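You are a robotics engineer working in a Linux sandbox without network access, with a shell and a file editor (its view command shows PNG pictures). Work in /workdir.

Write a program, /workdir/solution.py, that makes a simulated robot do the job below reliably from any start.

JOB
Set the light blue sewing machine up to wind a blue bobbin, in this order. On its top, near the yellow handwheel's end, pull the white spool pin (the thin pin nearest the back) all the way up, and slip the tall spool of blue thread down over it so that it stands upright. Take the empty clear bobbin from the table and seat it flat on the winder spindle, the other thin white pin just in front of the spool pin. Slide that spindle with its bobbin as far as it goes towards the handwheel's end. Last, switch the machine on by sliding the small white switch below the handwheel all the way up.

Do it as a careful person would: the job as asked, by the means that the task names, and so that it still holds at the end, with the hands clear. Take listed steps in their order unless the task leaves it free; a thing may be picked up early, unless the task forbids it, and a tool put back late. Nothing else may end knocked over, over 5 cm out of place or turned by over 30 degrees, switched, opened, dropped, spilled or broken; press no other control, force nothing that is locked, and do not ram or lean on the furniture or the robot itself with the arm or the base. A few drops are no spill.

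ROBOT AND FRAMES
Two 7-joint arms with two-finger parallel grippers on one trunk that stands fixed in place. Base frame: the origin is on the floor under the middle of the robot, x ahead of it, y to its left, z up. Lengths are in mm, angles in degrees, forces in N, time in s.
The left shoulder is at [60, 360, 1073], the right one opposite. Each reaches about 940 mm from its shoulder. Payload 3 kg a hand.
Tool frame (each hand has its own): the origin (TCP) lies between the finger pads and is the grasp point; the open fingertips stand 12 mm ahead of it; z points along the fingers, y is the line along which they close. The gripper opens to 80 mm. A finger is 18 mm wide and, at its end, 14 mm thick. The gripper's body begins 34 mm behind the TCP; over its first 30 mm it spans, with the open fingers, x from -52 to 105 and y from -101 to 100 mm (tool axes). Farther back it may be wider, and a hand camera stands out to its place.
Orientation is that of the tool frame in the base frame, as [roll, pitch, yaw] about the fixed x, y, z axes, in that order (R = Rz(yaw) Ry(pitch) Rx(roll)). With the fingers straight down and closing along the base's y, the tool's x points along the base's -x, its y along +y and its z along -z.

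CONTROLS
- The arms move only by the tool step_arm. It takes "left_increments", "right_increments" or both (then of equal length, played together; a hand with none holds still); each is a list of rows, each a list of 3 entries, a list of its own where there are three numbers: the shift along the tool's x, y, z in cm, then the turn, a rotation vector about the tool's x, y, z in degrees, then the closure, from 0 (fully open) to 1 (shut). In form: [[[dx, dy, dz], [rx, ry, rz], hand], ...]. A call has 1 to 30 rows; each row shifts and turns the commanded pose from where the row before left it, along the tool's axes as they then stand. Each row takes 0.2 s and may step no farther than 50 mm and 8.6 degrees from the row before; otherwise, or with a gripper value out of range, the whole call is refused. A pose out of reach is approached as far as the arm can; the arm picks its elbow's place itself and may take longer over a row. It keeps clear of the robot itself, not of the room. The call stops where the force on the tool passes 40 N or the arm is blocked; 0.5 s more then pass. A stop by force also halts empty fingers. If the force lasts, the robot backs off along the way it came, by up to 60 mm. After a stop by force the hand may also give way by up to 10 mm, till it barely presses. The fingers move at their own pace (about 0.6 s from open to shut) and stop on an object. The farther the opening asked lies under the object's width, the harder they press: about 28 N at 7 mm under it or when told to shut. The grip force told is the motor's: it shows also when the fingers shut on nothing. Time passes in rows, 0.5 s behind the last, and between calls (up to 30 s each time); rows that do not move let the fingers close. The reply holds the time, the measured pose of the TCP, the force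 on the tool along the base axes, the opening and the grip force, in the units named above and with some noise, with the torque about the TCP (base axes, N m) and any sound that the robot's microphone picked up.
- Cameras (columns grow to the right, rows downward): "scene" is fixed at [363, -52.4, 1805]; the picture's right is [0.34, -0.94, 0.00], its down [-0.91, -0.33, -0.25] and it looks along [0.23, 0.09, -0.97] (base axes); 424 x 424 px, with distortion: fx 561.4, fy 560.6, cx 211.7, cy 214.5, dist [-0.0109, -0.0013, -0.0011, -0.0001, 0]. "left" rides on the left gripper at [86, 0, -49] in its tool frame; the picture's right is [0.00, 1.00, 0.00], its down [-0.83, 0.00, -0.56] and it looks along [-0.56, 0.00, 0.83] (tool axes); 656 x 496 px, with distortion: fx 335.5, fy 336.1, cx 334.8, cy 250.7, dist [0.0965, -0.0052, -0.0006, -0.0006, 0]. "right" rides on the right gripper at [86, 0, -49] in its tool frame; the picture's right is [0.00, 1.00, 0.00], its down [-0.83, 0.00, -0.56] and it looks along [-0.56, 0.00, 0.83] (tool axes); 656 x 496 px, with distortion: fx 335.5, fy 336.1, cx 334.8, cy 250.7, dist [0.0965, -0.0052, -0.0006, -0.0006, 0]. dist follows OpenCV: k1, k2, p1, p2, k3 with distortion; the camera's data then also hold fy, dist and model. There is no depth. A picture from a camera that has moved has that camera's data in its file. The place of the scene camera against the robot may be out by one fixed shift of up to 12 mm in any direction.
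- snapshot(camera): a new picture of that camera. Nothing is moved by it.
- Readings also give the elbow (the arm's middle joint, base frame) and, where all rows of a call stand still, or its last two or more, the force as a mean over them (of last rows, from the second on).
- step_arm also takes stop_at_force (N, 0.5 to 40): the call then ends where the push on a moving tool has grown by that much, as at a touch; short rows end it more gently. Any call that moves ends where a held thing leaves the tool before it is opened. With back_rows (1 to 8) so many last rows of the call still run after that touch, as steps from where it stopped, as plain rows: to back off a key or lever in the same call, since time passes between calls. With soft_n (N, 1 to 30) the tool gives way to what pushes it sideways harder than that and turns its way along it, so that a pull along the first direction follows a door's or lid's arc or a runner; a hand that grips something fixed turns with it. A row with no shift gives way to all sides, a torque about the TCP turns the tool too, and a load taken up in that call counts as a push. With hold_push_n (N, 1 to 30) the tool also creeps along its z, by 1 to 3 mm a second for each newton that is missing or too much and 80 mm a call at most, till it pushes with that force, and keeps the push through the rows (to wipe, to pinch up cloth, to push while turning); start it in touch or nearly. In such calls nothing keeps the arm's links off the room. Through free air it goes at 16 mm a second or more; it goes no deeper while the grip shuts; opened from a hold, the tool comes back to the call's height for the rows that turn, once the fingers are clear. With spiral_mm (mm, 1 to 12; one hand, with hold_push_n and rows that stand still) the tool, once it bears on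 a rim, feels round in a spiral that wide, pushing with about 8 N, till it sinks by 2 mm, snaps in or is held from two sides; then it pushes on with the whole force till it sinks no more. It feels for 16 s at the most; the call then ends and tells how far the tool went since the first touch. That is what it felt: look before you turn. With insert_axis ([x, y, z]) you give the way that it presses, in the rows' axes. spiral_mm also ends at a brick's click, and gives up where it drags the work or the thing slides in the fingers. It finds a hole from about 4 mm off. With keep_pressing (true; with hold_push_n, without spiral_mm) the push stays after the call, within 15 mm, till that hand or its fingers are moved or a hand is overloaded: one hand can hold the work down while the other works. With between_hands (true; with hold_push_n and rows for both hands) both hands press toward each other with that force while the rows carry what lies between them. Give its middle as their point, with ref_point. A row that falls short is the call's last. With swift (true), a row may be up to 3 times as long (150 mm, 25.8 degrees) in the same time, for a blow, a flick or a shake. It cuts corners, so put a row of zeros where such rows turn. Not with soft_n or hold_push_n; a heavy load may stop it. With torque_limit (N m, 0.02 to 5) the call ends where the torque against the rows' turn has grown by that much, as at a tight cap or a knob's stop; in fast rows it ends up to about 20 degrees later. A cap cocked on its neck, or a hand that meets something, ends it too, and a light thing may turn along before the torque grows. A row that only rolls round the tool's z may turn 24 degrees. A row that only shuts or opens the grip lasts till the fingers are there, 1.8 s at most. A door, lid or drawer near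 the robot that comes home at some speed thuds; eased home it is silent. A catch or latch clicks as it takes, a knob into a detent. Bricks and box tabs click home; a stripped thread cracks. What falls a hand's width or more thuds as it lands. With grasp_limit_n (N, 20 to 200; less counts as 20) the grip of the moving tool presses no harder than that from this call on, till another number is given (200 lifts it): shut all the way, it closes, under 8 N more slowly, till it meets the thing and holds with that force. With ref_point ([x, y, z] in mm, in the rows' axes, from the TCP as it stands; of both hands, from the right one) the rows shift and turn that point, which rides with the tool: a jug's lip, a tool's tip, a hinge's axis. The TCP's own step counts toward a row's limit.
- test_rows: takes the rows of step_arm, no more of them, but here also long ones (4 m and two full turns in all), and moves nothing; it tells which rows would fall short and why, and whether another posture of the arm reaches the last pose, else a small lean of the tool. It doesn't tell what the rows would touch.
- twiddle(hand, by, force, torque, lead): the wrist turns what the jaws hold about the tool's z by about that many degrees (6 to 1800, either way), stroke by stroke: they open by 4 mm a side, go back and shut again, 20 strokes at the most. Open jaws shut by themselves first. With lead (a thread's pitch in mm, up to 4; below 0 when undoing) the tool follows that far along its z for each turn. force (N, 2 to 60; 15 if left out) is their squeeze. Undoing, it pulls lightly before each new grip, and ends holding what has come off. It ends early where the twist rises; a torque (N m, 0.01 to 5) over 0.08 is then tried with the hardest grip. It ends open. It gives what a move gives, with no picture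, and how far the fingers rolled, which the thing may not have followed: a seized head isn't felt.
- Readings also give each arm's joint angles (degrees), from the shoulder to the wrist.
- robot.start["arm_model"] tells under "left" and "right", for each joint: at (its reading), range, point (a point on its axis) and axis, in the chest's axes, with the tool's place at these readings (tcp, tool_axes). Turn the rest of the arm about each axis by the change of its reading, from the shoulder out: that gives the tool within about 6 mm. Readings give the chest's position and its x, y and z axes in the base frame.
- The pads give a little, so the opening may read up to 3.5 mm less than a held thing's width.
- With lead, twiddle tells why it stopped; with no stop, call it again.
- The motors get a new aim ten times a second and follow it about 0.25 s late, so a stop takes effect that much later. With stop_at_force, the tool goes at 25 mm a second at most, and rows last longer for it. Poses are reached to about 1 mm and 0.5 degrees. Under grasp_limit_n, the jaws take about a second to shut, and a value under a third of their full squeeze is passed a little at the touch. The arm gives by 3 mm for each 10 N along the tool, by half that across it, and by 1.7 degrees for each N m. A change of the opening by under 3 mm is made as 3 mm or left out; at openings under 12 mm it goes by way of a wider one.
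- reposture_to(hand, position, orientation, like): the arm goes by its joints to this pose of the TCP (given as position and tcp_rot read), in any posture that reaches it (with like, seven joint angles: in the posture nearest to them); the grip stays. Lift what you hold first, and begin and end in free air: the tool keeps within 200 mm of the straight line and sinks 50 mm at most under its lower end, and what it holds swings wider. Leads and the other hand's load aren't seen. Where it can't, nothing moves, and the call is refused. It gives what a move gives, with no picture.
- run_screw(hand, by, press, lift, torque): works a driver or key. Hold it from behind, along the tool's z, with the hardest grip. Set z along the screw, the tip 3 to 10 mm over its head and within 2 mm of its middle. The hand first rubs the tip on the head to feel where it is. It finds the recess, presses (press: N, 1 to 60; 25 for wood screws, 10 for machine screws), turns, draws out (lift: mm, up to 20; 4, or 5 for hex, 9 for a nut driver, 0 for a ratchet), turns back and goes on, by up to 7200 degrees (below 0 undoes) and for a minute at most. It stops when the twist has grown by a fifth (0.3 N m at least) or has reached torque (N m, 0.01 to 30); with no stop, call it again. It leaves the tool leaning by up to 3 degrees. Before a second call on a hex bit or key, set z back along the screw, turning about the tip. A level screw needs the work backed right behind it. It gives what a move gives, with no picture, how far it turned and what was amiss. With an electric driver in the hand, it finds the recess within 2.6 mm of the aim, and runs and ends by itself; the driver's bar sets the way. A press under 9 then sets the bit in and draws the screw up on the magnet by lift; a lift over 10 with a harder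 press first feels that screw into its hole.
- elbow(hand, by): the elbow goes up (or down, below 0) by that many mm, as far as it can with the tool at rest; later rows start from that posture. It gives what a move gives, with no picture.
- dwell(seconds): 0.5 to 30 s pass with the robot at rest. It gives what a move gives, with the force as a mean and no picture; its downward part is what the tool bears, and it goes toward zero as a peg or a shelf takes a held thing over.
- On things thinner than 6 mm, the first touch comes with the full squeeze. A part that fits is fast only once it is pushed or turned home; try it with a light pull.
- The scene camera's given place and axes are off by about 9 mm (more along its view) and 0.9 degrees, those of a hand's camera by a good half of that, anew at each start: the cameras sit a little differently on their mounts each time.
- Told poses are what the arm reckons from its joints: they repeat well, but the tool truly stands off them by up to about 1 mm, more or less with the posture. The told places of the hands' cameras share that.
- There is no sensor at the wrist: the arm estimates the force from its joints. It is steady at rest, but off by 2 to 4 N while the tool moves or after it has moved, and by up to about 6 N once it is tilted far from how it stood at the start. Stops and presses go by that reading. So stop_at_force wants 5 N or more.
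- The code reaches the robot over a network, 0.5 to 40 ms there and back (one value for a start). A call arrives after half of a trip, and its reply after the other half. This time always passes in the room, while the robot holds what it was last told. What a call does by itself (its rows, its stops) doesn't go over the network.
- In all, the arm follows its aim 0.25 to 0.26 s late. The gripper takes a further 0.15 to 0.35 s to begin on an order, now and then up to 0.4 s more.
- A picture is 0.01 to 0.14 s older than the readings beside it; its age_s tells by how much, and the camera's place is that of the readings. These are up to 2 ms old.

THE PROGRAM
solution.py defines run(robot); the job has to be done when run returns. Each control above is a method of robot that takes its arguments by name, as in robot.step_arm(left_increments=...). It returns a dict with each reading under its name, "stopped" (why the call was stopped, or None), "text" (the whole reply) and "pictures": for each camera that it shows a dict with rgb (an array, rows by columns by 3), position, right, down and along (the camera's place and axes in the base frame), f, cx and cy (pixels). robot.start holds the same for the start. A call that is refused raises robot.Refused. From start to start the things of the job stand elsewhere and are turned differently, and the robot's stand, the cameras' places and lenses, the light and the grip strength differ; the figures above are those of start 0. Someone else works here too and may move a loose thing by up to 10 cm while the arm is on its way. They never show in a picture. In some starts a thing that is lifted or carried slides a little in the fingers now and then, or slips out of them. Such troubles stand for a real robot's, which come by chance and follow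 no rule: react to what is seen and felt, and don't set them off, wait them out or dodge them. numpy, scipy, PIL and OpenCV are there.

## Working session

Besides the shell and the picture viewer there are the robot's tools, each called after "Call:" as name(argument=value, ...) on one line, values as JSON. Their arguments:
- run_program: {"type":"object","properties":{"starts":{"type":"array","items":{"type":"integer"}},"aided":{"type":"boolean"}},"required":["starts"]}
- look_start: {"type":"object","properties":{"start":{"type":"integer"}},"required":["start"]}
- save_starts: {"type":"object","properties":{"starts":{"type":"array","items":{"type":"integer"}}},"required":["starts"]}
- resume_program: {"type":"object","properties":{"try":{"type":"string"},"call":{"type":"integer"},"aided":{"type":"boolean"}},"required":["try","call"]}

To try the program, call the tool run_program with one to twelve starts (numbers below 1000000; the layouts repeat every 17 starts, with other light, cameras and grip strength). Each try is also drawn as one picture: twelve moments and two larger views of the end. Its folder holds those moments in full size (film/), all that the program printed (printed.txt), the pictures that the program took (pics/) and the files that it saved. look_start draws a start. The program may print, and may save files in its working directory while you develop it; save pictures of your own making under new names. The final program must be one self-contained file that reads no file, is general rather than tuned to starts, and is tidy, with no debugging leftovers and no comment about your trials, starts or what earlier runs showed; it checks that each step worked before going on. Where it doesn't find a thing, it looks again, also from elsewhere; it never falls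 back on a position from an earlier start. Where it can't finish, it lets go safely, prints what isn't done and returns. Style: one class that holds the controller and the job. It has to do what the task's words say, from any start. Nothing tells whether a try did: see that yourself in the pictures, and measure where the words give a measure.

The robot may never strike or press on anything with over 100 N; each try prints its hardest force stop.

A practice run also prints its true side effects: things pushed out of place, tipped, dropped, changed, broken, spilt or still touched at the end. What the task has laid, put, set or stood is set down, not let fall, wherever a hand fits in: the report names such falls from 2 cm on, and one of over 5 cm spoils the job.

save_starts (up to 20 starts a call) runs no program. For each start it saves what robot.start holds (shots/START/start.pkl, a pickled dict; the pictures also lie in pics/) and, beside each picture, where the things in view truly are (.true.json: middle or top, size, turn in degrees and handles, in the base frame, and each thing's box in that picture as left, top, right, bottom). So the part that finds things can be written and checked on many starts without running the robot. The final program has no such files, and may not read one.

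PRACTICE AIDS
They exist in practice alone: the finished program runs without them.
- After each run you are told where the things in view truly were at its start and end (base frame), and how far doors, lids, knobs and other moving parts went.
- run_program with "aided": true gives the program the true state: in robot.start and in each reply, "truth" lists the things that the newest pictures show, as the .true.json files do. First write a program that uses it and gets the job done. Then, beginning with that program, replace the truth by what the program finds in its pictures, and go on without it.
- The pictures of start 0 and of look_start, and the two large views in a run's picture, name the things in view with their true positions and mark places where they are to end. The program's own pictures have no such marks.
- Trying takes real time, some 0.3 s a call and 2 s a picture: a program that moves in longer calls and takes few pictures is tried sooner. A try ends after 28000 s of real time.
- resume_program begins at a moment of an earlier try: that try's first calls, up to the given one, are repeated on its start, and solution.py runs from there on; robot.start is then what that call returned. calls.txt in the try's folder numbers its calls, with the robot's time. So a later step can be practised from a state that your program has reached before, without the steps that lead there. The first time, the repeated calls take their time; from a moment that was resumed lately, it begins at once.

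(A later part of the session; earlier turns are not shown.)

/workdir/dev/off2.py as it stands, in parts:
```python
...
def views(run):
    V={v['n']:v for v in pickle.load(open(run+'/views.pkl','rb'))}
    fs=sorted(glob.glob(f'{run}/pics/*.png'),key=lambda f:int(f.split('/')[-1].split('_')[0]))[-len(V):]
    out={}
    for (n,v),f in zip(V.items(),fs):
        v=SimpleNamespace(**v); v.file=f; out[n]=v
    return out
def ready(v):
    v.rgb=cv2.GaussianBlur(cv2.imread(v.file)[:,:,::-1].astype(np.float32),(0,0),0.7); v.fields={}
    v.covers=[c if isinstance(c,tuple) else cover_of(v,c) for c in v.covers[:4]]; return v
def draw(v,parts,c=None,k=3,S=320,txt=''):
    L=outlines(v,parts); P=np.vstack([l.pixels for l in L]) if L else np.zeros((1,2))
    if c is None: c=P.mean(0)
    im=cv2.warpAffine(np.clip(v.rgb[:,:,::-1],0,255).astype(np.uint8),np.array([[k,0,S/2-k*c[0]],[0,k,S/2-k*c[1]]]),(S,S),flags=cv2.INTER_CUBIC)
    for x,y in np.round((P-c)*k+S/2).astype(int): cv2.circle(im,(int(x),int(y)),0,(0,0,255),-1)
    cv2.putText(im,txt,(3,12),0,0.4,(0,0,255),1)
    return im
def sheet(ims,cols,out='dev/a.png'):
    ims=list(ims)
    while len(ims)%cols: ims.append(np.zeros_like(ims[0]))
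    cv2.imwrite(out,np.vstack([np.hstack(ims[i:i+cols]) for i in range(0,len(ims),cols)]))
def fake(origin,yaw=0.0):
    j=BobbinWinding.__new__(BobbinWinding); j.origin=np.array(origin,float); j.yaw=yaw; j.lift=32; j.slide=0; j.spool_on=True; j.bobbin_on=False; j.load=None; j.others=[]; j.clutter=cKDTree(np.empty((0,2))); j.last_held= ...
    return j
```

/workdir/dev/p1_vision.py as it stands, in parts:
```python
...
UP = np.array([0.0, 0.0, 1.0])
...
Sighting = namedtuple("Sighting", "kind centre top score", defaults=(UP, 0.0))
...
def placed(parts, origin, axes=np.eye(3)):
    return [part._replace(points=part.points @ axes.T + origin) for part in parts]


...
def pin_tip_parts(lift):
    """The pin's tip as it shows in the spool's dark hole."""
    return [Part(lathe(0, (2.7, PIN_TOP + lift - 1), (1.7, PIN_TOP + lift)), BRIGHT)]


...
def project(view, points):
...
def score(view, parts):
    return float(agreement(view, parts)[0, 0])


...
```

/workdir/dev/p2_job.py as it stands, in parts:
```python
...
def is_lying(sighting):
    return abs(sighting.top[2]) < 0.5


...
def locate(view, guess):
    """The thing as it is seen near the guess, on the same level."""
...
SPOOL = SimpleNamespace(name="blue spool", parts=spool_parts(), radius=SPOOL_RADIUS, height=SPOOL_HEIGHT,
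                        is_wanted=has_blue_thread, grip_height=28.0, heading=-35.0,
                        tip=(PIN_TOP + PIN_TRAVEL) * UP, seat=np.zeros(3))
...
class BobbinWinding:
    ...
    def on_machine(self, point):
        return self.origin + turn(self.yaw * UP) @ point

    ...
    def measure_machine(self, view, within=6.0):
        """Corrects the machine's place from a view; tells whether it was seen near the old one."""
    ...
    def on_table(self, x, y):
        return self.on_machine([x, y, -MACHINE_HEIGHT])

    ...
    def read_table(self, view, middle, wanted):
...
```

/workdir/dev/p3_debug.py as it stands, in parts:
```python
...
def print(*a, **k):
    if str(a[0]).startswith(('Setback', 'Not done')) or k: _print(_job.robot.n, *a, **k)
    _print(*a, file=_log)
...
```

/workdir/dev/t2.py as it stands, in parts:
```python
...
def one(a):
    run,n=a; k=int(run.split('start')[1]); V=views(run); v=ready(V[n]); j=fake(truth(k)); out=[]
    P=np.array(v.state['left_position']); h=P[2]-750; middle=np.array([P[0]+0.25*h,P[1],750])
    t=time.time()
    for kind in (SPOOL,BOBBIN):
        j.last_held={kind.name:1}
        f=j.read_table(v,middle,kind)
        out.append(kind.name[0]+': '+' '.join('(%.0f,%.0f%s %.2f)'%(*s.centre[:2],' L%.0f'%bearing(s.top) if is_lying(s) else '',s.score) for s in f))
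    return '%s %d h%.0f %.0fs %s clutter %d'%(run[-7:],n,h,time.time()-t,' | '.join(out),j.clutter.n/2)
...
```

```bash
cd /workdir && sed -n '/ 3[0-9] /,$p' runs/013_start15/debug.txt | grep -v "^      fit measure_machine" | cut -c1-230 | sed -n 12,150p
```

```text
 49   55.9 read_table view49 [669.11 123.66 750.89] blue spool -> [b(655,116,773 0.81)] others [b(655,116,773 0.81) b(699,76,773 0.78) b(575,140,773 0.59) e(734,131,757 0.57) w(768,91,757 0.70) w(763,32,757 0.68)] clutter 1843 cpu
 49   55.9 choose_grip b(655,116,773 0.81) [grips] -> Grip(h5 t10 b0 w26)  
 51   60.6 cross [654.64 115.63 858.8 ] 5 10 -> None  
      fit locate pic 53 [655.59 115.63 772.38   0.  ] 0.76
 54   64.7 feel left [655.59 115.63 813.38] 8 4 h5/t10.0 -> False | at [655.9, 115.4, 813.7] F [1.6, 1.1, -0.2] gap 38.2  
      fit locate pic 56 [664.57 124.72 772.3   -0.  ] 0.07
 56   65.7 grasp b(655,116,773 0.81) Grip(h5 t10 b0 w26) -> False  
 58   69.3 cross [ 591.61  123.66 1060.89] 0 0 -> None  
 60   70.3 read_table view60 [669.11 123.66 750.89] blue spool -> [] others [b(699,76,773 0.78) b(575,140,773 0.59) e(734,131,757 0.57) w(768,91,757 0.70) w(763,32,757 0.68) b(573,107,773 0.88) b(699,76,773 0.86) b(574,140,773 0.5
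 61   72.9 cross [ 611.48  163.72 1060.89] 0 0 -> None  
 63   73.9 read_table view63 [688.98 163.72 750.89] blue spool -> [] others [b(699,76,773 0.78) b(575,140,773 0.59) e(734,131,757 0.57) w(768,91,757 0.70) w(763,32,757 0.68) b(573,107,773 0.88) b(699,76,773 0.86) b(574,140,773 0.5
 64   77.1 cross [ 441.48  163.19 1060.89] 0 0 -> None  
 66   78.1 read_table view66 [518.98 163.19 750.89] blue spool -> [b(572,107,773 0.89)] others [b(699,76,773 0.78) b(575,140,773 0.59) e(734,131,757 0.57) w(768,91,757 0.70) w(763,32,757 0.68) b(573,107,773 0.88) b(699,76,773 0.86
 66   78.1 choose_grip b(572,107,773 0.89) [grips] -> Grip(h70 t10 b0 w26)  
 68   85.0 cross [572.04 106.94 858.88] 70 10 -> None  
      fit locate pic 70 [574.07 106.71 772.37   0.  ] 0.73
 71   89.1 feel left [574.07 106.71 813.37] 8 4 h70/t10.0 -> False | at [573.8, 106.9, 813.5] F [1.2, -0.1, 0.3] gap 38.1  
      fit locate pic 73 [574.4  107.38 771.95   0.  ] 0.76
 74   92.1 feel left [574.4  107.38 785.95] 8 4 h70/t10.0 -> False | at [574.1, 107.5, 785.3] F [1.7, 0.9, -0.8] gap 38.1  
 75   93.4 feel left [574.4  107.38 777.95] 8 2 h70/t10.0 -> False | at [574.2, 106.6, 778.0] F [0.5, 0.0, 0.5] gap 38.1  
 76   94.5 open_to left 0.00 -> None | at [574.4, 106.8, 778.0] F [0.5, -0.2, 0.9] gap 25.7  
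 77   95.7 grasp b(572,107,773 0.89) Grip(h70 t10 b0 w26) -> True  
      fit measure_load pic 79 [ 1.07 -0.09 -0.04 -0.8   0.09  0.  ] 0.73
 79   96.7 measure_load view79 -> None centre [ 0.26 -0.83  6.14] top [-0.19  0.   -0.98] 
 81  104.7 cross [ 649.74 -165.21 1094.27] -34.82 10 -> None  
      fit measure_load pic 83 [-0.14  0.82 -0.24  0.1   0.04 -0.  ] 0.62
 83  105.7 measure_load view83 -> None centre [ 0.87 -0.23  6.27] top [-0.19  0.   -0.98] 
 84  108.8 feel left [ 650.23 -165.97 1063.52] 8 4 h-35/t11.1 -> False | at [650.1, -166.3, 1063.0] F [-0.2, -0.1, -0.8] gap 25.7  
      foot blue spool [-0.2  -0.31 48.77]
      fit measure_load pic 86 [ 0.18  0.3   0.02 -0.12  0.    0.  ] 0.62
 86  109.8 measure_load view86 -> None centre [0.89 0.11 6.24] top [-0.19  0.   -0.98] 
 87  111.0 feel left [ 650.58 -166.2  1060.26] 6 1.50 h-35/t11.0 -> False | at [650.5, -166.4, 1060.7] F [0.0, 0.4, -0.2] gap 25.7  
      foot blue spool [-0.01 -0.37 46.44]
 88  112.7 feel left [ 650.58 -166.2  1052.26] 6 1.50 h-35/t11.0 -> False | at [650.2, -165.5, 1052.2] F [-0.4, 0.0, 0.4] gap 25.7  
      foot blue spool [-0.62  0.44 37.94]
 89  114.9 feel left [ 650.58 -166.2  1040.26] 6 1.50 h-35/t11.0 -> False | at [650.1, -166.0, 1040.3] F [-0.2, -0.6, 0.6] gap 25.7  
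      foot blue spool [-0.47 -0.03 26.04]
 90  117.2 feel left [ 650.58 -166.2  1028.26] 6 1.50 h-35/t11.0 -> False | at [650.9, -166.1, 1028.1] F [-0.1, 2.1, -0.2] gap 25.7  
      foot blue spool [ 0.24  0.35 13.84]
 91  119.3 feel left [ 650.58 -166.2  1017.26] 6 1.50 h-35/t11.0 -> False | at [650.8, -166.3, 1018.4] F [1.4, 0.8, -0.4] gap 25.7  
      foot blue spool [ 0.18 -0.11  4.14]
 92  120.6 feel left [ 650.58 -166.2  1012.26] 6 1.50 h-35/t11.0 -> False | at [650.3, -165.4, 1014.3] F [0.4, 1.1, 4.1] gap 25.7  
      foot blue spool [-0.65  0.58  0.04]
      fit measure_load pic 94 [ 1.52 -0.92 -0.42 -0.29 -0.96  0.  ] 0.50
 94  121.6 measure_load view94 -> None centre [-0.77  0.22  7.  ] top [-0.17 -0.   -0.98] 
 95  123.0 open_to left 35.70 -> None | at [650.3, -165.2, 1012.0] F [-0.6, 0.0, 0.2] gap 35.5  
      fit locate pic 100 [ 650.31 -165.51 1007.93    0.  ] 0.64
      fit read_travel pic 100 [16.15] 0.39
100  127.9 read_travel view100  32.00 -> (16.15 0.39)  
100  127.9 check_pin  -> None on True lift 16.1 
101  129.2 cross [ 650.65 -166.33 1093.96] -34.56 8 -> None  
      fit locate pic 103 [ 650.27 -165.44 1008.02    0.  ] 0.75
104  133.2 feel left [ 650.27 -165.44 1049.02] 8 4 h-35/t8.0 -> False | at [650.9, -165.0, 1049.0] F [0.1, 0.8, 0.6] gap 38.6  
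      fit locate pic 106 [ 650.63 -165.56 1007.96    0.  ] 0.75
107  136.2 feel left [ 650.63 -165.56 1021.96] 8 4 h-35/t8.0 -> False | at [650.7, -165.6, 1022.2] F [0.6, 1.0, -1.1] gap 38.6  
108  137.8 feel left [ 650.63 -165.56 1013.96] 8 2 h-35/t8.0 -> False | at [650.5, -165.8, 1014.0] F [0.2, 0.3, 0.6] gap 38.6  
109  138.9 open_to left 0.00 -> None | at [650.5, -165.8, 1014.0] F [0.0, 0.4, 0.4] gap 25.7  
110  140.2 grasp b(651,-166,1008 0.00) Grip(h-35 t8 b0 w26) -> True  
Setback: the spool pushed the pin down
113  146.0 cross [638.19  53.59 853.09] -20 8 -> None  
114  149.2 feel left [638.19  53.59 784.09] 8 5 -> True | at [637.8, 54.2, 795.9] F [-0.5, 0.9, -1.0] gap 23.6 stopped in row 13 
115  150.5 feel left [638.19  53.59 772.09] 6 1.50 -> True | at [637.8, 54.0, 795.8] F [-0.2, 1.1, -1.1] gap 23.6 stopped in row 4  
116  151.6 open_to left 33.60 -> None | at [637.8, 54.0, 795.8] F [-0.3, 1.2, -1.2] gap 33.7  
117  153.5 put_down 8 -> None  
      fit locate pic 122 [ 650.05 -173.36 1007.91    0.  ] 0.14
      fit read_travel pic 122 [31.8] 0.83
122  163.8 read_travel view122  32.00 -> (31.80 0.83)  
122  163.8 check_pin  -> None on False lift 31.8 
124  167.9 cross [621.89 123.75 939.93] 0 0 -> None  
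126  168.9 read_table view126 [669.39 123.75 749.93] blue spool -> [b(637,54,772 0.86)] others [b(637,54,772 0.86) b(700,76,772 0.75) b(575,141,772 0.58) e(735,131,756 0.55) w(765,31,756 0.69) w(770,91,756 0.69)] clutter 5587 cpu 
126  168.9 choose_grip b(637,54,772 0.86) [grips] -> Grip(h-25 t10 b0 w26)  
128  181.4 cross [637.28  54.36 857.92] -25 10 -> None  
      fit locate pic 130 [637.72  54.25 771.89  -0.  ] 0.79
131  185.5 feel left [637.72  54.25 812.89] 8 4 h-25/t10.0 -> False | at [636.6, 54.3, 811.1] F [0.4, 0.4, 1.4] gap 37.9  
      fit locate pic 133 [637.78  54.32 771.8   -0.  ] 0.80
134  188.5 feel left [637.78  54.32 785.8 ] 8 4 h-25/t10.0 -> False | at [638.2, 54.5, 785.8] F [-0.1, 0.8, 0.6] gap 37.9  
135  190.0 feel left [637.78  54.32 777.8 ] 8 2 h-25/t10.0 -> False | at [637.2, 54.2, 777.8] F [0.6, 0.3, 0.0] gap 37.9  
136  191.1 open_to left 0.00 -> None | at [637.3, 54.2, 777.8] F [0.6, 0.4, -0.1] gap 24.7  
137  192.3 grasp b(637,54,772 0.86) Grip(h-25 t10 b0 w26) -> True  
      fit measure_load pic 139 [-0.59 -0.07 -0.06  0.18  0.4   0.  ] 0.60
139  193.3 measure_load view139 -> None centre [1.16 0.01 5.96] top [-0.18 -0.   -0.98] 
140 step_arm EVENT thud, thud stopped in row 12 (left hand): the held thing left the tool; the commanded pose is now the measured one
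  ! cross [ 650.91 -166.39 1093.3 ] -34.71 10 the blue spool slipped out
Setback: the blue spool slipped out
141  197.8 open_to left 8.00 -> None | at [636.6, 53.9, 1093.1] F [1.8, -0.2, -0.5] gap 8.0  
      fit locate pic 145 [ 655.34 -172.14 1007.95    0.  ] 0.14
      fit read_travel pic 145 [31.96] 0.82
145  205.5 read_travel view145  32.00 -> (31.96 0.82)  
145  205.5 check_pin  -> None on False lift 32.0 
147  209.7 cross [621.68 123.63 939.77] 0 0 -> None  
149  210.8 read_table view149 [669.18 123.63 749.77] blue spool -> [] others [b(700,76,772 0.75) b(575,141,772 0.61) e(735,131,756 0.54) w(770,91,756 0.71) w(765,31,756 0.69)] clutter 6231 cpu 10.9
151  224.3 cross [ 559.1    53.9  1059.77] 0 0 -> None  
153  225.3 read_table view153 [636.6   53.9  749.77] blue spool -> [] others [b(700,76,772 0.75) b(575,141,772 0.61) e(735,131,756 0.54) w(770,91,756 0.71) w(765,31,756 0.69) b(699,76,772 0.84) b(574,140,772 0.69) b(741,80,763 L6 
154  236.6 cross [ 612.59  -36.25 1059.77] 0 0 -> None  
156  237.6 read_table view156 [690.09 -36.25 749.77] blue spool -> [] others [b(700,76,772 0.75) b(575,141,772 0.61) e(735,131,756 0.54) w(770,91,756 0.71) w(765,31,756 0.69) b(699,76,772 0.84) b(574,140,772 0.69) b(741,80,763 L6 
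157  248.9 cross [ 611.45  163.75 1059.77] 0 0 -> None  
159  249.9 read_table view159 [688.95 163.75 749.77] blue spool -> [] others [b(700,76,772 0.75) b(575,141,772 0.61) e(735,131,756 0.54) w(770,91,756 0.71) w(765,31,756 0.69) b(699,76,772 0.84) b(574,140,772 0.69) b(741,80,763 L6 
160  260.8 cross [ 442.59  -37.21 1059.77] 0 0 -> None  
162  261.9 read_table view162 [520.09 -37.21 749.77] blue spool -> [b(467,110,763 L24 0.75)] others [b(700,76,772 0.75) b(575,141,772 0.61) e(735,131,756 0.54) w(770,91,756 0.71) w(765,31,756 0.69) b(699,76,772 0.84) b(574,140,772
162  261.9 choose_grip b(467,110,763 L24 0.75) [grips] -> Grip(h24 t0 b0 w26)  
164  274.5 cross [467.39 110.13 842.79] 24.27 0 -> None  
      fit locate pic 166 [470.85 112.07 762.73  -3.45] 0.75
167  278.5 feel left [470.85 112.07 797.73] 8 4 h24/t0.0 -> False | at [471.4, 111.1, 797.4] F [-0.1, 0.5, 0.2] gap 38.2  
      fit locate pic 169 [471.11 112.19 762.38  -0.07] 0.79
170  281.5 feel left [471.11 112.19 770.38] 8 4 h24/t0.0 -> False | at [471.3, 111.9, 769.9] F [-0.7, 0.1, 0.6] gap 38.2  
171  283.7 feel left [471.11 112.19 757.38] 6 1.50 h24/t0.0 -> True | at [471.2, 111.8, 762.3] F [-0.7, 1.1, 0.7] gap 38.2 stopped in row 8  
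173  285.5 open_to left 0.00 -> None | at [471.1, 111.8, 763.6] F [-0.4, 0.3, 0.5] gap 23.6  
174  286.6 grasp b(467,110,763 L24 0.75) Grip(h24 t0 b0 w26) -> True  
178  297.1 cross [679.01 153.46 839.07] -120 0 -> None  
179  300.4 feel left [679.01 153.46 770.07] 8 5 -> False | at [678.6, 153.5, 770.6] F [1.0, 1.3, 0.4] gap 23.5  
180  302.6 feel left [679.01 153.46 758.07] 6 1.50 -> True | at [678.6, 152.7, 763.3] F [-0.9, 0.2, 0.4] gap 23.5 stopped in row 8  
181  303.6 open_to left 33.50 -> None | at [678.6, 152.7, 763.2] F [-0.9, 0.0, 0.0] gap 33.5  
182  305.5 put_down 0 -> None  cpu 2.6
185  312.2 cross [621.68 123.63 939.77] 0 0 -> None  
187  313.2 read_table view187 [669.18 123.63 749.77] blue spool -> [] others [b(677,152,763 L59 0.76) b(700,76,772 0.75) b(575,141,772 0.63) e(735,131,756 0.57) w(765,31,756 0.71) w(769,91,756 0.69)] clutter 9527 cpu 10.8
189  326.7 cross [ 601.1   152.7  1059.77] 0 0 -> None  
191  327.8 read_table view191 [678.6  152.7  749.77] blue spool -> [] others [b(677,152,763 L59 0.76) b(700,76,772 0.75) b(575,141,772 0.63) e(735,131,756 0.57) w(765,31,756 0.71) w(769,91,756 0.69) b(700,75,772 0.82) b(677,152,76
192  337.9 cross [ 611.45  163.75 1059.77] 0 0 -> None  
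194  338.9 read_table view194 [688.95 163.75 749.77] blue spool -> [] others [b(677,152,763 L59 0.76) b(700,76,772 0.75) b(575,141,772 0.63) e(735,131,756 0.57) w(765,31,756 0.71) w(769,91,756 0.69) b(700,75,772 0.82) b(677,152,76
195  349.1 cross [ 441.45  162.78 1059.77] 0 0 -> None  
197  350.1 read_table view197 [518.95 162.78 749.77] blue spool -> [] others [b(677,152,763 L59 0.76) b(700,76,772 0.75) b(575,141,772 0.63) e(735,131,756 0.57) w(765,31,756 0.71) w(769,91,756 0.69) b(700,75,772 0.82) b(677,152,76
199  361.7 cross [ 771.45  164.65 1059.77] 0 0 -> None  
201  362.7 read_table view201 [848.95 164.65 749.77] blue spool -> [] others [b(677,152,763 L59 0.76) b(700,76,772 0.75) b(575,141,772 0.63) e(735,131,756 0.57) w(765,31,756 0.71) w(769,91,756 0.69) b(700,75,772 0.82) b(677,152,76
202  372.8 cross [ 612.59  -36.25 1059.77] 0 0 -> None  
204  373.8 read_table view204 [690.09 -36.25 749.77] blue spool -> [b(676,152,763 L-121 0.83)] others [b(677,152,763 L59 0.76) b(700,76,772 0.75) b(575,141,772 0.63) e(735,131,756 0.57) w(765,31,756 0.71) w(769,91,756 0.69) b(700,
204  373.8 choose_grip b(676,152,763 L-121 0.83) [grips] -> Grip(h59 t30 b0 w26)  
206  386.6 cross [676.23 152.07 845.67] 59.13 30 -> None  
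      fit locate pic 208 [679.05 151.92 762.35  -0.21] 0.77
209  390.6 feel left [679.05 151.92 800.24] 8 4 h59/t30.0 -> False | at [678.6, 151.7, 799.9] F [0.1, 0.7, -0.5] gap 38.2  
      fit locate pic 211 [679.31 153.06 761.75   0.29] 0.82
212  393.6 feel left [679.31 153.06 772.64] 8 4 h59/t30.0 -> False | at [679.5, 152.7, 772.5] F [0.3, -0.2, 0.5] gap 38.2  
213  395.9 feel left [679.31 153.06 759.64] 6 1.50 h59/t30.0 -> True | at [679.5, 152.7, 765.6] F [1.2, 0.8, 0.7] gap 38.4 stopped in row 9  
215  397.8 open_to left 0.00 -> None | at [680.0, 153.1, 766.7] F [0.9, 1.1, 0.0] gap 23.6  
216  398.9 grasp b(676,152,763 L-121 0.83) Grip(h59 t30 b0 w26) -> True  
220  408.5 cross [539.01 253.46 850.29] -100 -45 -> None  
221  411.8 feel left [539.01 253.46 781.29] 8 5 -> False | at [539.9, 254.1, 781.3] F [1.4, 0.0, -1.5] gap 23.6  
222  413.9 feel left [539.01 253.46 769.29] 6 1.50 -> True | at [539.0, 253.4, 774.4] F [1.2, -1.0, 0.1] gap 23.6 stopped in row 8  
223  415.0 open_to left 33.60 -> None | at [538.9, 253.4, 774.4] F [1.1, -0.8, -1.0] gap 33.7  
224  416.9 put_down -45 -> None  
```

```bash
cd /workdir && sed -n '/^224 /,$p' runs/013_start15/debug.txt | grep -v "^      fit measure_machine" | cut -c1-170 | head -50; python3 dev/show.py runs/013_start15 3 440 4 r94 r100 100 runs/013_start7 r86 86 r80 2>&1 | tail -1; grep -n "check_pin\|read_travel" runs/013_start7/debug.txt runs/013_start0/debug.txt | cut -c1-150
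```

```text
224  416.9 put_down -45 -> None  
226  422.6 cross [621.68 123.63 939.77] 0 0 -> None  
228  423.6 read_table view228 [669.18 123.63 749.77] blue spool -> [] others [b(700,76,772 0.73) b(575,141,772 0.58) e(735,131,756 0.56) w(769,91,756 0.74) w(765,31,756 0
230  436.1 cross [ 461.5   253.4  1059.77] 0 0 -> None  
232  437.1 read_table view232 [539.   253.4  749.77] blue spool -> [b(538,251,772 0.84) b(557,229,763 L4 0.40)] others [b(700,76,772 0.73) b(575,141,772 0.58) e(735,131,7
232  437.1 choose_grip b(538,251,772 0.84) [grips] -> Grip(h65 t10 b0 w26)  
234  450.4 cross [538.16 250.64 857.76] 65 10 -> None  
      fit locate pic 236 [539.56 251.5  772.1    0.  ] 0.83
237  454.4 feel left [539.56 251.5  813.1 ] 8 4 h65/t10.0 -> False | at [539.3, 252.5, 812.9] F [0.4, -0.1, 0.5] gap 38.2  
      fit locate pic 239 [539.61 251.64 772.58   0.  ] 0.81
240  457.4 feel left [539.61 251.64 786.58] 8 4 h65/t10.0 -> False | at [539.8, 251.4, 786.2] F [1.0, 0.0, -0.1] gap 38.2  
241  458.7 feel left [539.61 251.64 778.58] 8 2 h65/t10.0 -> False | at [539.5, 251.6, 778.5] F [1.2, 0.2, -0.8] gap 38.2  
242  459.9 open_to left 0.00 -> None | at [539.0, 252.4, 778.6] F [1.2, -0.1, -0.5] gap 24.5  
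243  461.0 grasp b(538,251,772 0.84) Grip(h65 t10 b0 w26) -> True  
      fit measure_load pic 245 [-0.43 -0.22  0.25 -0.73  0.2   0.  ] 0.77
245  462.0 measure_load view245 -> None centre [ 1.82 -0.57  5.54] top [-0.19 -0.   -0.98] 
247  469.0 cross [ 651.76 -166.42 1092.85] -34.67 10 -> None  
      fit measure_load pic 249 [-0.1   0.69 -0.18 -0.14  0.03  0.  ] 0.65
249  470.0 measure_load view249 -> None centre [ 2.32 -0.05  5.63] top [-0.19  0.   -0.98] 
250  472.4 feel left [ 651.42 -166.89 1063.06] 8 4 h-35/t10.9 -> False | at [651.3, -167.9, 1063.3] F [0.8, -0.3, -0.3] gap 24.3  
      foot blue spool [ 0.43 -0.88 49.54]
      fit measure_load pic 252 [ 0.04  0.39  0.1   0.12 -0.13  0.  ] 0.62
252  473.4 measure_load view252 -> None centre [2.49 0.29 5.49] top [-0.19 -0.   -0.98] 
253  474.8 feel left [ 651.76 -167.13 1059.62] 6 1.50 h-35/t10.9 -> False | at [652.2, -167.3, 1059.5] F [0.3, -0.9, -0.6] gap 24.3  
      foot blue spool [ 0.63  0.12 45.87]
254  476.5 feel left [ 651.76 -167.13 1051.62] 6 1.50 h-35/t10.9 -> False | at [651.9, -166.8, 1051.8] F [0.5, 1.2, 0.3] gap 24.3  
      foot blue spool [-0.2   0.26 38.18]
255  478.8 feel left [ 651.76 -167.13 1039.62] 6 1.50 h-35/t10.9 -> False | at [652.1, -166.5, 1039.6] F [-0.7, -0.1, -0.5] gap 24.3  
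      foot blue spool [-0.06  0.83 25.98]
256  480.9 feel left [ 651.76 -167.13 1027.62] 6 1.50 h-35/t10.9 -> False | at [651.7, -166.9, 1027.7] F [-0.1, 1.0, 0.3] gap 24.3  
      foot blue spool [-0.16  0.26 14.08]
257  483.0 feel left [ 651.76 -167.13 1016.62] 6 1.50 h-35/t10.9 -> False | at [652.2, -167.3, 1016.0] F [-0.3, 0.7, -1.6] gap 24.3  
      foot blue spool [0.38 0.03 2.38]
258  484.3 feel left [ 651.76 -167.13 1011.62] 6 1.50 h-35/t10.9 -> False | at [651.7, -166.4, 1013.5] F [-0.1, 0.2, 2.1] gap 24.3  
      foot blue spool [-0.54  0.48 -0.12]
      fit measure_load pic 260 [ 0.99 -1.09 -0.16 -0.12 -0.64  0.  ] 0.49
260  485.4 measure_load view260 -> None centre [ 1.11 -0.04  5.92] top [-0.18 -0.01 -0.98] 
261  486.5 open_to left 34.30 -> None | at [651.7, -166.5, 1011.5] F [-0.7, 0.2, -1.0] gap 34.3  
      fit locate pic 266 [ 650.68 -165.81 1007.72   -0.  ] 0.66
      fit read_travel pic 266 [32.18] 0.59
266  491.4 read_travel view266  32.00 -> (32.18 0.59)  
266  491.4 check_pin  -> None on True lift 32.2 
268  495.6 cross [621.28 123.95 939.78] 0 0 -> None  
270  496.6 read_table view270 [668.78 123.95 749.78] empty bobbin -> [e(734,131,756 0.56) e(597,234,756 0.42)] others [b(700,76,772 0.76) b(575,141,772 0.57) e(734,131,75
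270  496.6 choose_grip e(734,131,756 0.56) [grips] -> Grip(h15 t5 b0 w20)  
272  501.7 cross [734.27 131.09 843.5 ] 15 5 -> None  
      fit locate pic 274 [735.94 130.73 755.47   0.  ] 0.73
275  505.7 feel left [735.94 130.73 798.4 ] 8 4 h15/t5.0 -> False | at [736.4, 131.3, 797.9] F [0.9, 0.5, 0.3] gap 31.6  
      fit locate pic 277 [736.1  130.63 755.41  -0.  ] 0.82
278  508.6 feel left [736.1  130.63 771.35] 8 4 h15/t5.0 -> False | at [736.3, 130.1, 770.9] F [-0.5, -0.1, -0.5] gap 31.6  
runs/013_start7/debug.txt:4:      fit read_travel pic 25 [-0.04] 0.82
runs/013_start7/debug.txt:5: 25   27.7 read_travel view25  32.00 -> (-0.04 0.82)  
runs/013_start7/debug.txt:14:      fit read_travel pic 39 [32.01] 0.85
runs/013_start7/debug.txt:15: 39   45.7 read_travel view39  32.00 -> (32.01 0.85)  
runs/013_start7/debug.txt:63:      fit read_travel pic 86 [18.02] 0.45
runs/013_start7/debug.txt:64: 86  110.5 read_travel view86  32.00 -> (18.02 0.45)  
runs/013_start7/debug.txt:65: 86  110.5 check_pin  -> None on True lift 18.0 
runs/013_start7/debug.txt:82:      fit read_travel pic 108 [31.86] 0.82
runs/013_start7/debug.txt:83:108  147.3 read_travel view108  32.00 -> (31.86 0.82)  
runs/013_start7/debug.txt:84:108  147.3 check_pin  -> None on False lift 31.9 
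runs/013_start7/debug.txt:104:      fit read_travel pic 132 [32.] 0.81
runs/013_start7/debug.txt:105:132  192.2 read_travel view132  32.00 -> (32.00 0.81)  
runs/013_start7/debug.txt:106:132  192.2 check_pin  -> None on False lift 32.0 
runs/013_start7/debug.txt:206:      fit read_travel pic 284 [31.97] 0.82
runs/013_start7/debug.txt:207:284  566.9 read_travel view284  32.00 -> (31.97 0.82)  
runs/013_start7/debug.txt:208:284  566.9 check_pin  -> None on False lift 32.0 
runs/013_start7/debug.txt:304:      fit read_travel pic 427 [31.91] 0.80
runs/013_start7/debug.txt:305:427  903.6 read_travel view427  32.00 -> (31.91 0.80)  
runs/013_start7/debug.txt:306:427  903.6 check_pin  -> None on False lift 31.9 
runs/013_start0/debug.txt:4:      fit read_travel pic 25 [-0.02] 0.83
runs/013_start0/debug.txt:5: 25   25.8 read_travel view25  32.00 -> (-0.02 0.83)  
runs/013_start0/debug.txt:14:      fit read_travel pic 39 [31.85] 0.86
runs/013_start0/debug.txt:15: 39   43.1 read_travel view39  32.00 -> (31.85 0.86)  
runs/013_start0/debug.txt:58:      fit read_travel pic 83 [32.19] 0.63
runs/013_start0/debug.txt:59: 83  102.1 read_travel view83  32.00 -> (32.19 0.63)  
runs/013_start0/debug.txt:60: 83  102.1 check_pin  -> None on True lift 32.2 
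runs/013_start0/debug.txt:92:      fit read_travel pic 120 [0.34] 0.72
runs/013_start0/debug.txt:93:120  151.5 read_travel view120  15.90 -> (0.34 0.72)  
runs/013_start0/debug.txt:104:      fit read_travel pic 140 [5.8] 0.71
runs/013_start0/debug.txt:105:140  182.9 read_travel view140  6.00 -> (5.80 0.71)  
```

```bash
cd /workdir && python3 dev/show.py runs/013_start15 4 360 5 r100 100 r266 266 runs/013_start7 r86 86 runs/013_start0 r83 83
```

```text
(no output)
```

View /workdir/dev/a.png

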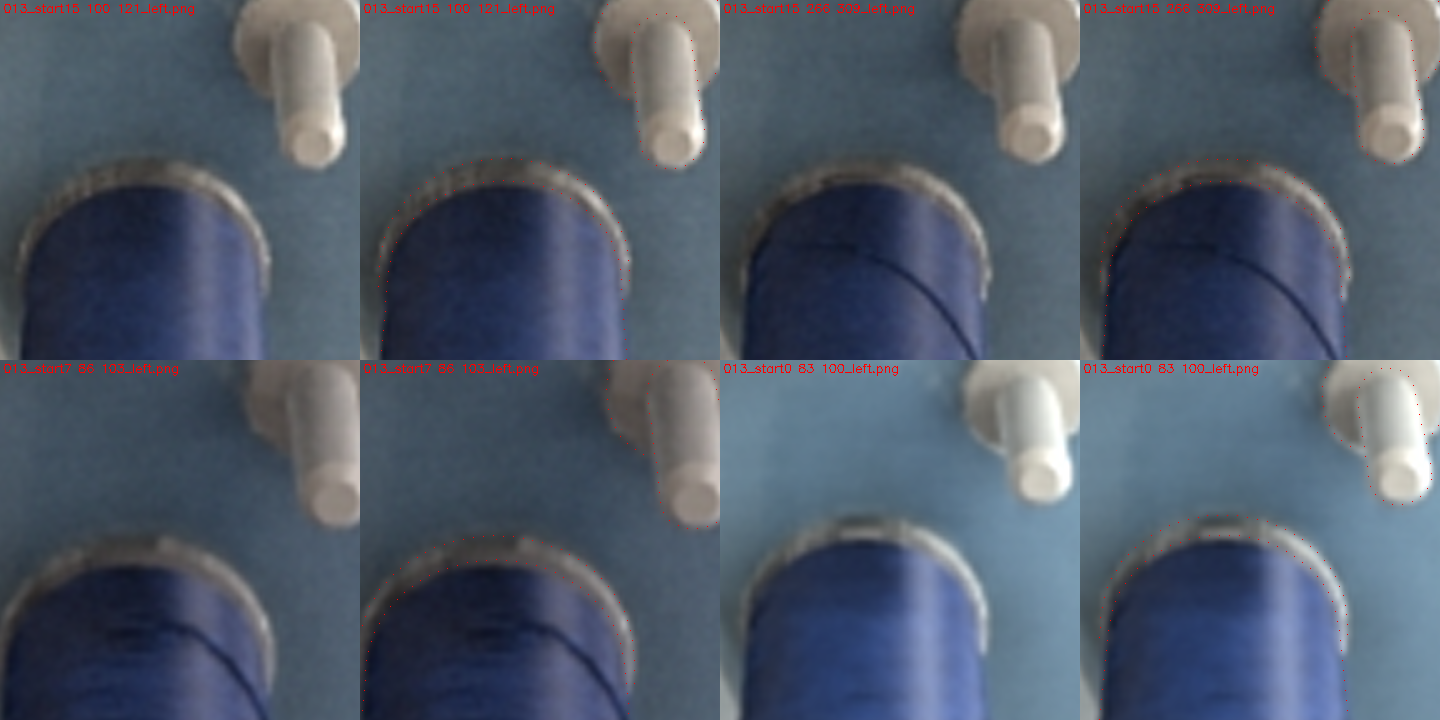

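```bash
cd /workdir && cat > dev/t3.py <<'EOF'
exec(open('dev/off2.py').read())
ims=[]
for run,n in (('runs/013_start15',100),('runs/013_start15',266),('runs/013_start7',86),('runs/013_start0',83)):
    v=ready(views(run)[n]); j=fake(v.origin,v.yaw); j.measure_machine(v)
    s=locate(v,Sighting(SPOOL,j.on_machine(22*UP)))
    print(run,n,j.origin,s.centre,[round(score(v,placed(pin_tip_parts(t),j.origin)),2) for t in (16,28,29,30,31,32,33)])
    c=project(v,j.on_machine(44*UP))
    ims.append(draw(v,placed(pin_tip_parts(32),j.origin),c,k=6,S=360))
sheet(ims,4)
EOF
python3 dev/t3.py
```

```text
runs/013_start15 100 [ 650.65 -166.33  985.96] [ 650.31 -165.5  1007.95] [0.39, 0.1, -0.07, -0.05, 0.14, 0.32, 0.08]
runs/013_start15 266 [ 650.66 -166.17  985.78] [ 650.67 -165.81 1007.74] [0.4, 0.09, 0.14, -0.07, 0.13, 0.58, 0.36]
runs/013_start7 86 [ 650.24 -166.79  985.86] [ 650.87 -167.06 1007.74] [0.27, 0.03, 0.14, 0.37, 0.37, 0.35, 0.43]
runs/013_start0 83 [ 650.29 -116.91  986.  ] [ 650.25 -117.44 1007.94] [0.37, 0.21, 0.24, 0.08, 0.22, 0.62, 0.5]
```

View /workdir/dev/a.png

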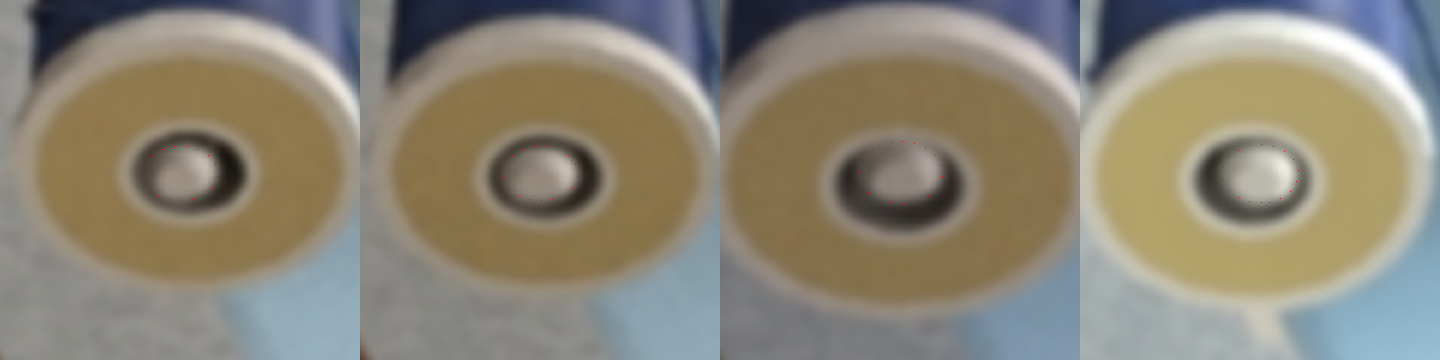

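```bash
cd /workdir && sed -n '/^ 96 /,$p' runs/013_start7/debug.txt | grep -v "^      fit measure_machine\| cross \|read_travel" | sed -E 's/others .*clutter/clutter/; s/ +/ /g' | cut -c1-150 | awk 'NR<95'
```

```text
 96 122.8 grasp b(650,-167,1008 0.00) Grip(h-35 t8 b0 w26) -> True 
Setback: the spool pushed the pin down
100 132.2 feel left [660.16 133.2 784.36] 8 5 -> True | at [660.0, 132.6, 791.1] F [1.7, -1.0, 3.1] gap 23.8 stopped in row 14 
101 133.4 feel left [660.16 133.2 772.36] 6 1.50 -> True | at [659.3, 132.6, 790.9] F [1.7, -0.8, 2.8] gap 23.8 stopped in row 3 
102 134.3 open_to left 33.80 -> None | at [659.3, 132.6, 790.8] F [1.9, -1.0, 2.2] gap 33.7 
103 136.3 put_down 8 -> None 
 fit locate pic 108 [ 649.51 -173.01 1007.85 0. ] 0.13
108 147.3 check_pin -> None on False lift 31.9 
112 154.0 read_table view112 [670.63 123.21 749.61] blue spool -> [b(658,133,772 0.80)] clutter 2463 cpu 9.7
112 154.0 choose_grip b(658,133,772 0.80) [grips] -> Grip(h-30 t10 b0 w26) 
 fit locate pic 116 [658.86 133.57 771.49 0. ] 0.83
117 171.8 feel left [658.86 133.57 812.49] 8 4 h-30/t10.0 -> False | at [658.8, 134.2, 812.2] F [0.8, -1.6, 3.7] gap 37.6 
 fit locate pic 119 [658.94 133.3 771.51 0. ] 0.79
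120 174.8 feel left [658.94 133.3 785.51] 8 4 h-30/t10.0 -> False | at [658.5, 133.3, 785.1] F [3.8, -1.9, 3.8] gap 37.6 
121 176.2 feel left [658.94 133.3 777.51] 8 2 h-30/t10.0 -> False | at [659.6, 133.1, 777.1] F [1.7, -1.1, 2.1] gap 37.6 
122 177.3 open_to left 0.00 -> None | at [659.8, 133.6, 777.3] F [1.7, -0.6, 1.4] gap 25.0 
123 178.5 grasp b(658,133,772 0.80) Grip(h-30 t10 b0 w26) -> True 
 fit measure_load pic 125 [ 1.39 -0.11 -1.24 0.2 0.73 -0. ] 0.50
125 179.5 measure_load view125 -> None centre [ 0.58 -0.06 7.03] top [-0.19 -0. -0.98] 
126 step_arm EVENT thud stopped in row 10 (left hand): the held thing left the tool; the commanded pose is now the measured one
Setback: the blue spool slipped out
127 183.5 open_to left 8.00 -> None | at [659.5, 132.7, 1030.7] F [2.8, 0.0, 1.8] gap 7.9 
 fit locate pic 132 [ 653. -173.21 1007.56 0. ] 0.10
132 192.2 check_pin -> None on False lift 32.0 
136 197.3 read_table view136 [670.26 123.06 749.55] blue spool -> [] clutter 3049 cpu 12.2
140 213.3 read_table view140 [659.6 132.6 749.55] blue spool -> [] clutter 3988 cpu 10.0
143 225.4 read_table view143 [690.29 163.05 749.55] blue spool -> [] clutter 4795 cpu 10.2
146 238.3 read_table view146 [520.29 163.15 749.55] blue spool -> [] clutter 6144 cpu 9.2
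149 250.7 read_table view149 [690.17 -36.95 749.55] blue spool -> [] clutter 6294 cpu 8.9
152 262.9 read_table view152 [850.29 162.96 749.55] blue spool -> [] clutter 6951 cpu 9.4
155 276.4 read_table view155 [520.17 -36.85 749.55] blue spool -> [] clutter 7612 cpu 9.8
158 290.6 read_table view158 [690.4 363.05 749.55] blue spool -> [] clutter 8712 cpu 9.9
161 303.2 read_table view161 [520.4 363.15 749.55] blue spool -> [b(484,237,763 L151 0.77)] clutter 9926 cpu 10.0
161 303.2 choose_grip b(484,237,763 L151 0.77) [grips] -> Grip(h-29 t0 b0 w26) 
 fit locate pic 165 [485.84 238.26 762.9 0.17] 0.70
166 320.9 feel left [485.84 238.26 797.9 ] 8 4 h-29/t0.0 -> False | at [486.0, 237.9, 798.7] F [2.3, -1.7, 2.6] gap 37.6 
 fit locate pic 168 [485.94 238.19 762.78 0.14] 0.81
169 323.9 feel left [485.94 238.19 770.78] 8 4 h-29/t0.0 -> False | at [485.8, 237.8, 770.2] F [2.8, -0.9, 3.0] gap 37.6 
170 326.0 feel left [485.94 238.19 757.78] 6 1.50 h-29/t0.0 -> True | at [486.0, 238.1, 763.6] F [1.9, -2.4, 3.4] gap 37.6 stopped in row 8 
172 328.8 open_to left 0.00 -> None | at [486.0, 238.1, 764.0] F [1.5, -0.6, 0.4] gap 23.6 
173 329.9 grasp b(484,237,763 L151 0.77) Grip(h-29 t0 b0 w26) -> True 
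177 341.7 feel left [680.28 153.08 769.77] 8 5 -> False | at [680.1, 152.4, 769.6] F [2.6, -1.1, 3.0] gap 23.6 
178 343.9 feel left [680.28 153.08 757.77] 6 1.50 -> True | at [680.0, 153.2, 762.9] F [3.2, -0.5, 2.5] gap 23.6 stopped in row 8 
179 345.0 open_to left 33.60 -> None | at [680.0, 153.2, 762.9] F [3.3, -0.8, 2.3] gap 33.5 
180 346.9 put_down 0 -> None cpu 3.2
184 352.4 read_table view184 [670.26 123.06 749.55] blue spool -> [b(679,153,762 L60 0.74)] clutter 10518 cpu 9.7
184 352.4 choose_grip b(679,153,762 L60 0.74) [grips] -> Grip(h60 t0 b0 w26) 
 fit locate pic 188 [680.38 152.74 762.2 0.07] 0.79
189 369.9 feel left [680.38 152.74 797.2 ] 8 4 h60/t0.0 -> False | at [680.1, 152.6, 797.3] F [2.1, -0.1, 2.6] gap 38.0 
 fit locate pic 191 [680.47 153.16 761.72 0.09] 0.80
192 373.0 feel left [680.47 153.16 769.72] 8 4 h60/t0.0 -> False | at [680.4, 153.0, 769.9] F [3.6, -0.9, 3.1] gap 38.0 
193 375.2 feel left [680.47 153.16 756.72] 6 1.50 h60/t0.0 -> True | at [680.1, 153.3, 762.0] F [2.7, -1.9, 2.5] gap 38.0 stopped in row 8 
195 377.1 open_to left 0.00 -> None | at [680.1, 153.3, 763.2] F [2.0, -0.8, 1.4] gap 23.6 
196 378.3 grasp b(679,153,762 L60 0.74) Grip(h60 t0 b0 w26) -> True 
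201 391.9 feel left [680.28 153.08 770.18] 8 5 -> False | at [680.9, 153.0, 770.9] F [2.5, -1.0, 2.5] gap 23.6 
202 394.2 feel left [680.28 153.08 758.18] 6 1.50 -> True | at [680.4, 153.2, 763.1] F [0.7, -1.2, 4.3] gap 23.6 stopped in row 9 
203 395.2 open_to left 33.60 -> None | at [680.4, 153.2, 763.1] F [0.8, -1.0, 4.0] gap 33.5 
204 397.1 put_down 0 -> None cpu 1.1
209 405.2 read_table view209 [670.26 123.06 749.55] blue spool -> [b(679,153,762 L59 0.68)] clutter 11115 cpu 9.2
209 405.2 choose_grip b(679,153,762 L59 0.68) [grips] -> Grip(h59 t0 b0 w26) 
 fit locate pic 213 [680.95 153.14 762.33 0.02] 0.81
214 422.2 feel left [680.95 153.14 797.33] 8 4 h59/t0.0 -> False | at [680.8, 153.5, 795.9] F [1.2, -2.1, 3.5] gap 38.3 
 fit locate pic 216 [681.29 153.64 761.92 -0.3 ] 0.80
217 425.3 feel left [681.29 153.64 769.92] 8 4 h59/t0.0 -> False | at [681.2, 153.3, 770.5] F [1.7, 0.5, 2.9] gap 38.3 
218 427.9 feel left [681.29 153.64 756.92] 6 1.50 h59/t0.0 -> True | at [681.7, 153.6, 762.1] F [1.8, -0.3, 3.3] gap 38.3 stopped in row 10 
220 429.7 open_to left 0.00 -> None | at [681.0, 152.8, 763.1] F [0.9, 0.7, 2.1] gap 23.6 
221 430.9 grasp b(679,153,762 L59 0.68) Grip(h59 t0 b0 w26) -> True 
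226 444.3 feel left [680.28 153.08 769.81] 8 5 -> False | at [681.1, 153.4, 770.2] F [1.3, -1.7, 2.0] gap 23.6 
227 446.3 feel left [680.28 153.08 757.81] 6 1.50 -> True | at [680.1, 153.2, 762.8] F [3.4, -1.0, 4.3] gap 23.6 stopped in row 7 
228 447.2 open_to left 33.60 -> None | at [680.1, 153.2, 762.8] F [3.1, -0.8, 4.1] gap 33.5 
229 449.1 put_down 0 -> None 
234 457.3 read_table view234 [670.26 123.06 749.55] blue spool -> [b(679,153,762 L60 0.74)] clutter 11700 cpu 8.7
234 457.3 choose_grip b(679,153,762 L60 0.74) [grips] -> Grip(h60 t0 b0 w26) 
 fit locate pic 238 [680.85 152.92 762.26 -0.02] 0.79
239 473.9 feel left [680.85 152.92 797.26] 8 4 h60/t0.0 -> False | at [681.5, 153.0, 797.2] F [1.9, -1.0, 2.0] gap 37.8 
 fit locate pic 241 [680.95 153.51 761.7 -0.03] 0.80
242 477.0 feel left [680.95 153.51 769.7 ] 8 4 h60/t0.0 -> False | at [680.3, 153.6, 769.4] F [2.7, -1.8, 3.6] gap 37.8 
243 479.5 feel left [680.95 153.51 756.7 ] 6 1.50 h60/t0.0 -> True | at [681.5, 152.0, 762.3] F [3.1, 0.0, 3.7] gap 37.6 stopped in row 9 
245 481.4 open_to left 0.00 -> None | at [680.8, 153.7, 762.4] F [1.7, -0.7, 3.7] gap 23.6 
246 482.5 grasp b(679,153,762 L60 0.74) Grip(h60 t0 b0 w26) -> True 
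251 495.9 feel left [680.28 153.08 769.32] 8 5 -> False | at [681.2, 153.2, 769.4] F [1.2, -1.1, 2.2] gap 23.6 
252 498.3 feel left [680.28 153.08 757.32] 6 1.50 -> True | at [680.1, 151.9, 762.2] F [2.0, -0.7, 2.5] gap 23.6 stopped in row 9 
253 499.3 open_to left 33.60 -> None | at [680.1, 152.0, 762.2] F [2.0, -0.7, 2.6] gap 33.5 
254 501.2 put_down 0 -> None cpu 1.1
259 509.3 read_table view259 [670.26 123.06 749.55] blue spool -> [b(679,152,762 L60 0.71)] clutter 12297 cpu 10.1
259 509.3 choose_grip b(679,152,762 L60 0.71) [grips] -> Grip(h60 t0 b0 w26) 
 fit locate pic 263 [681.01 151.75 762.28 -0.17] 0.81
264 527.5 feel left [681.01 151.75 797.28] 8 4 h60/t0.0 -> False | at [681.9, 151.7, 797.8] F [2.7, -0.5, 1.9] gap 37.6 
 fit locate pic 266 [681.11 152.26 761.99 -0.25] 0.77
267 530.6 feel left [681.11 152.26 769.99] 8 4 h60/t0.0 -> False | at [681.2, 151.9, 769.4] F [2.3, -1.2, -0.4] gap 37.6 
268 532.8 feel left [681.11 152.26 756.99] 6 1.50 h60/t0.0 -> True | at [681.4, 152.7, 762.1] F [3.5, -1.0, 1.5] gap 37.6 stopped in row 8 
270 534.7 open_to left 0.00 -> None | at [681.5, 152.4, 763.1] F [2.5, -0.3, 0.8] gap 23.6 
271 535.8 grasp b(679,152,762 L60 0.71) Grip(h60 t0 b0 w26) -> True 
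276 549.2 feel left [680.28 153.08 769.66] 8 5 -> False | at [680.9, 152.7, 769.8] F [1.8, -1.7, 1.8] gap 23.6 
```

```bash
cd /workdir && cat > dev/t4.py <<'EOF'
exec(open('dev/off2.py').read())
import sys
run=sys.argv[1]; V=views(run); ims=[]
for n in map(int,sys.argv[2:]):
    v=ready(V[n]); j=fake(v.origin,v.yaw)
    P=np.array(v.state['left_position']); h=P[2]-750; middle=np.array([P[0]+0.25*h,P[1],j.on_table(0,0)[2]])
    j.last_held={SPOOL.name:1}
    f=j.read_table(v,middle,SPOOL)
    im=np.clip(v.rgb[:,:,::-1],0,255).astype(np.uint8).copy()
    for x,y in project(v,np.c_[j.clutter.data,np.full(j.clutter.n,750)]): cv2.circle(im,(int(x),int(y)),1,(0,0,255),-1)
    for s in j.others:
        x,y=project(v,s.centre); cv2.putText(im,s.kind.name[0]+('L' if is_lying(s) else '')+'%.2f'%s.score,(int(x),int(y)),0,0.4,(0,255,0),1)
    ims.append(im)
sheet(ims,2)
EOF
python3 dev/t4.py runs/013_start7 140 146 161 184
```

```text
(no output)
```

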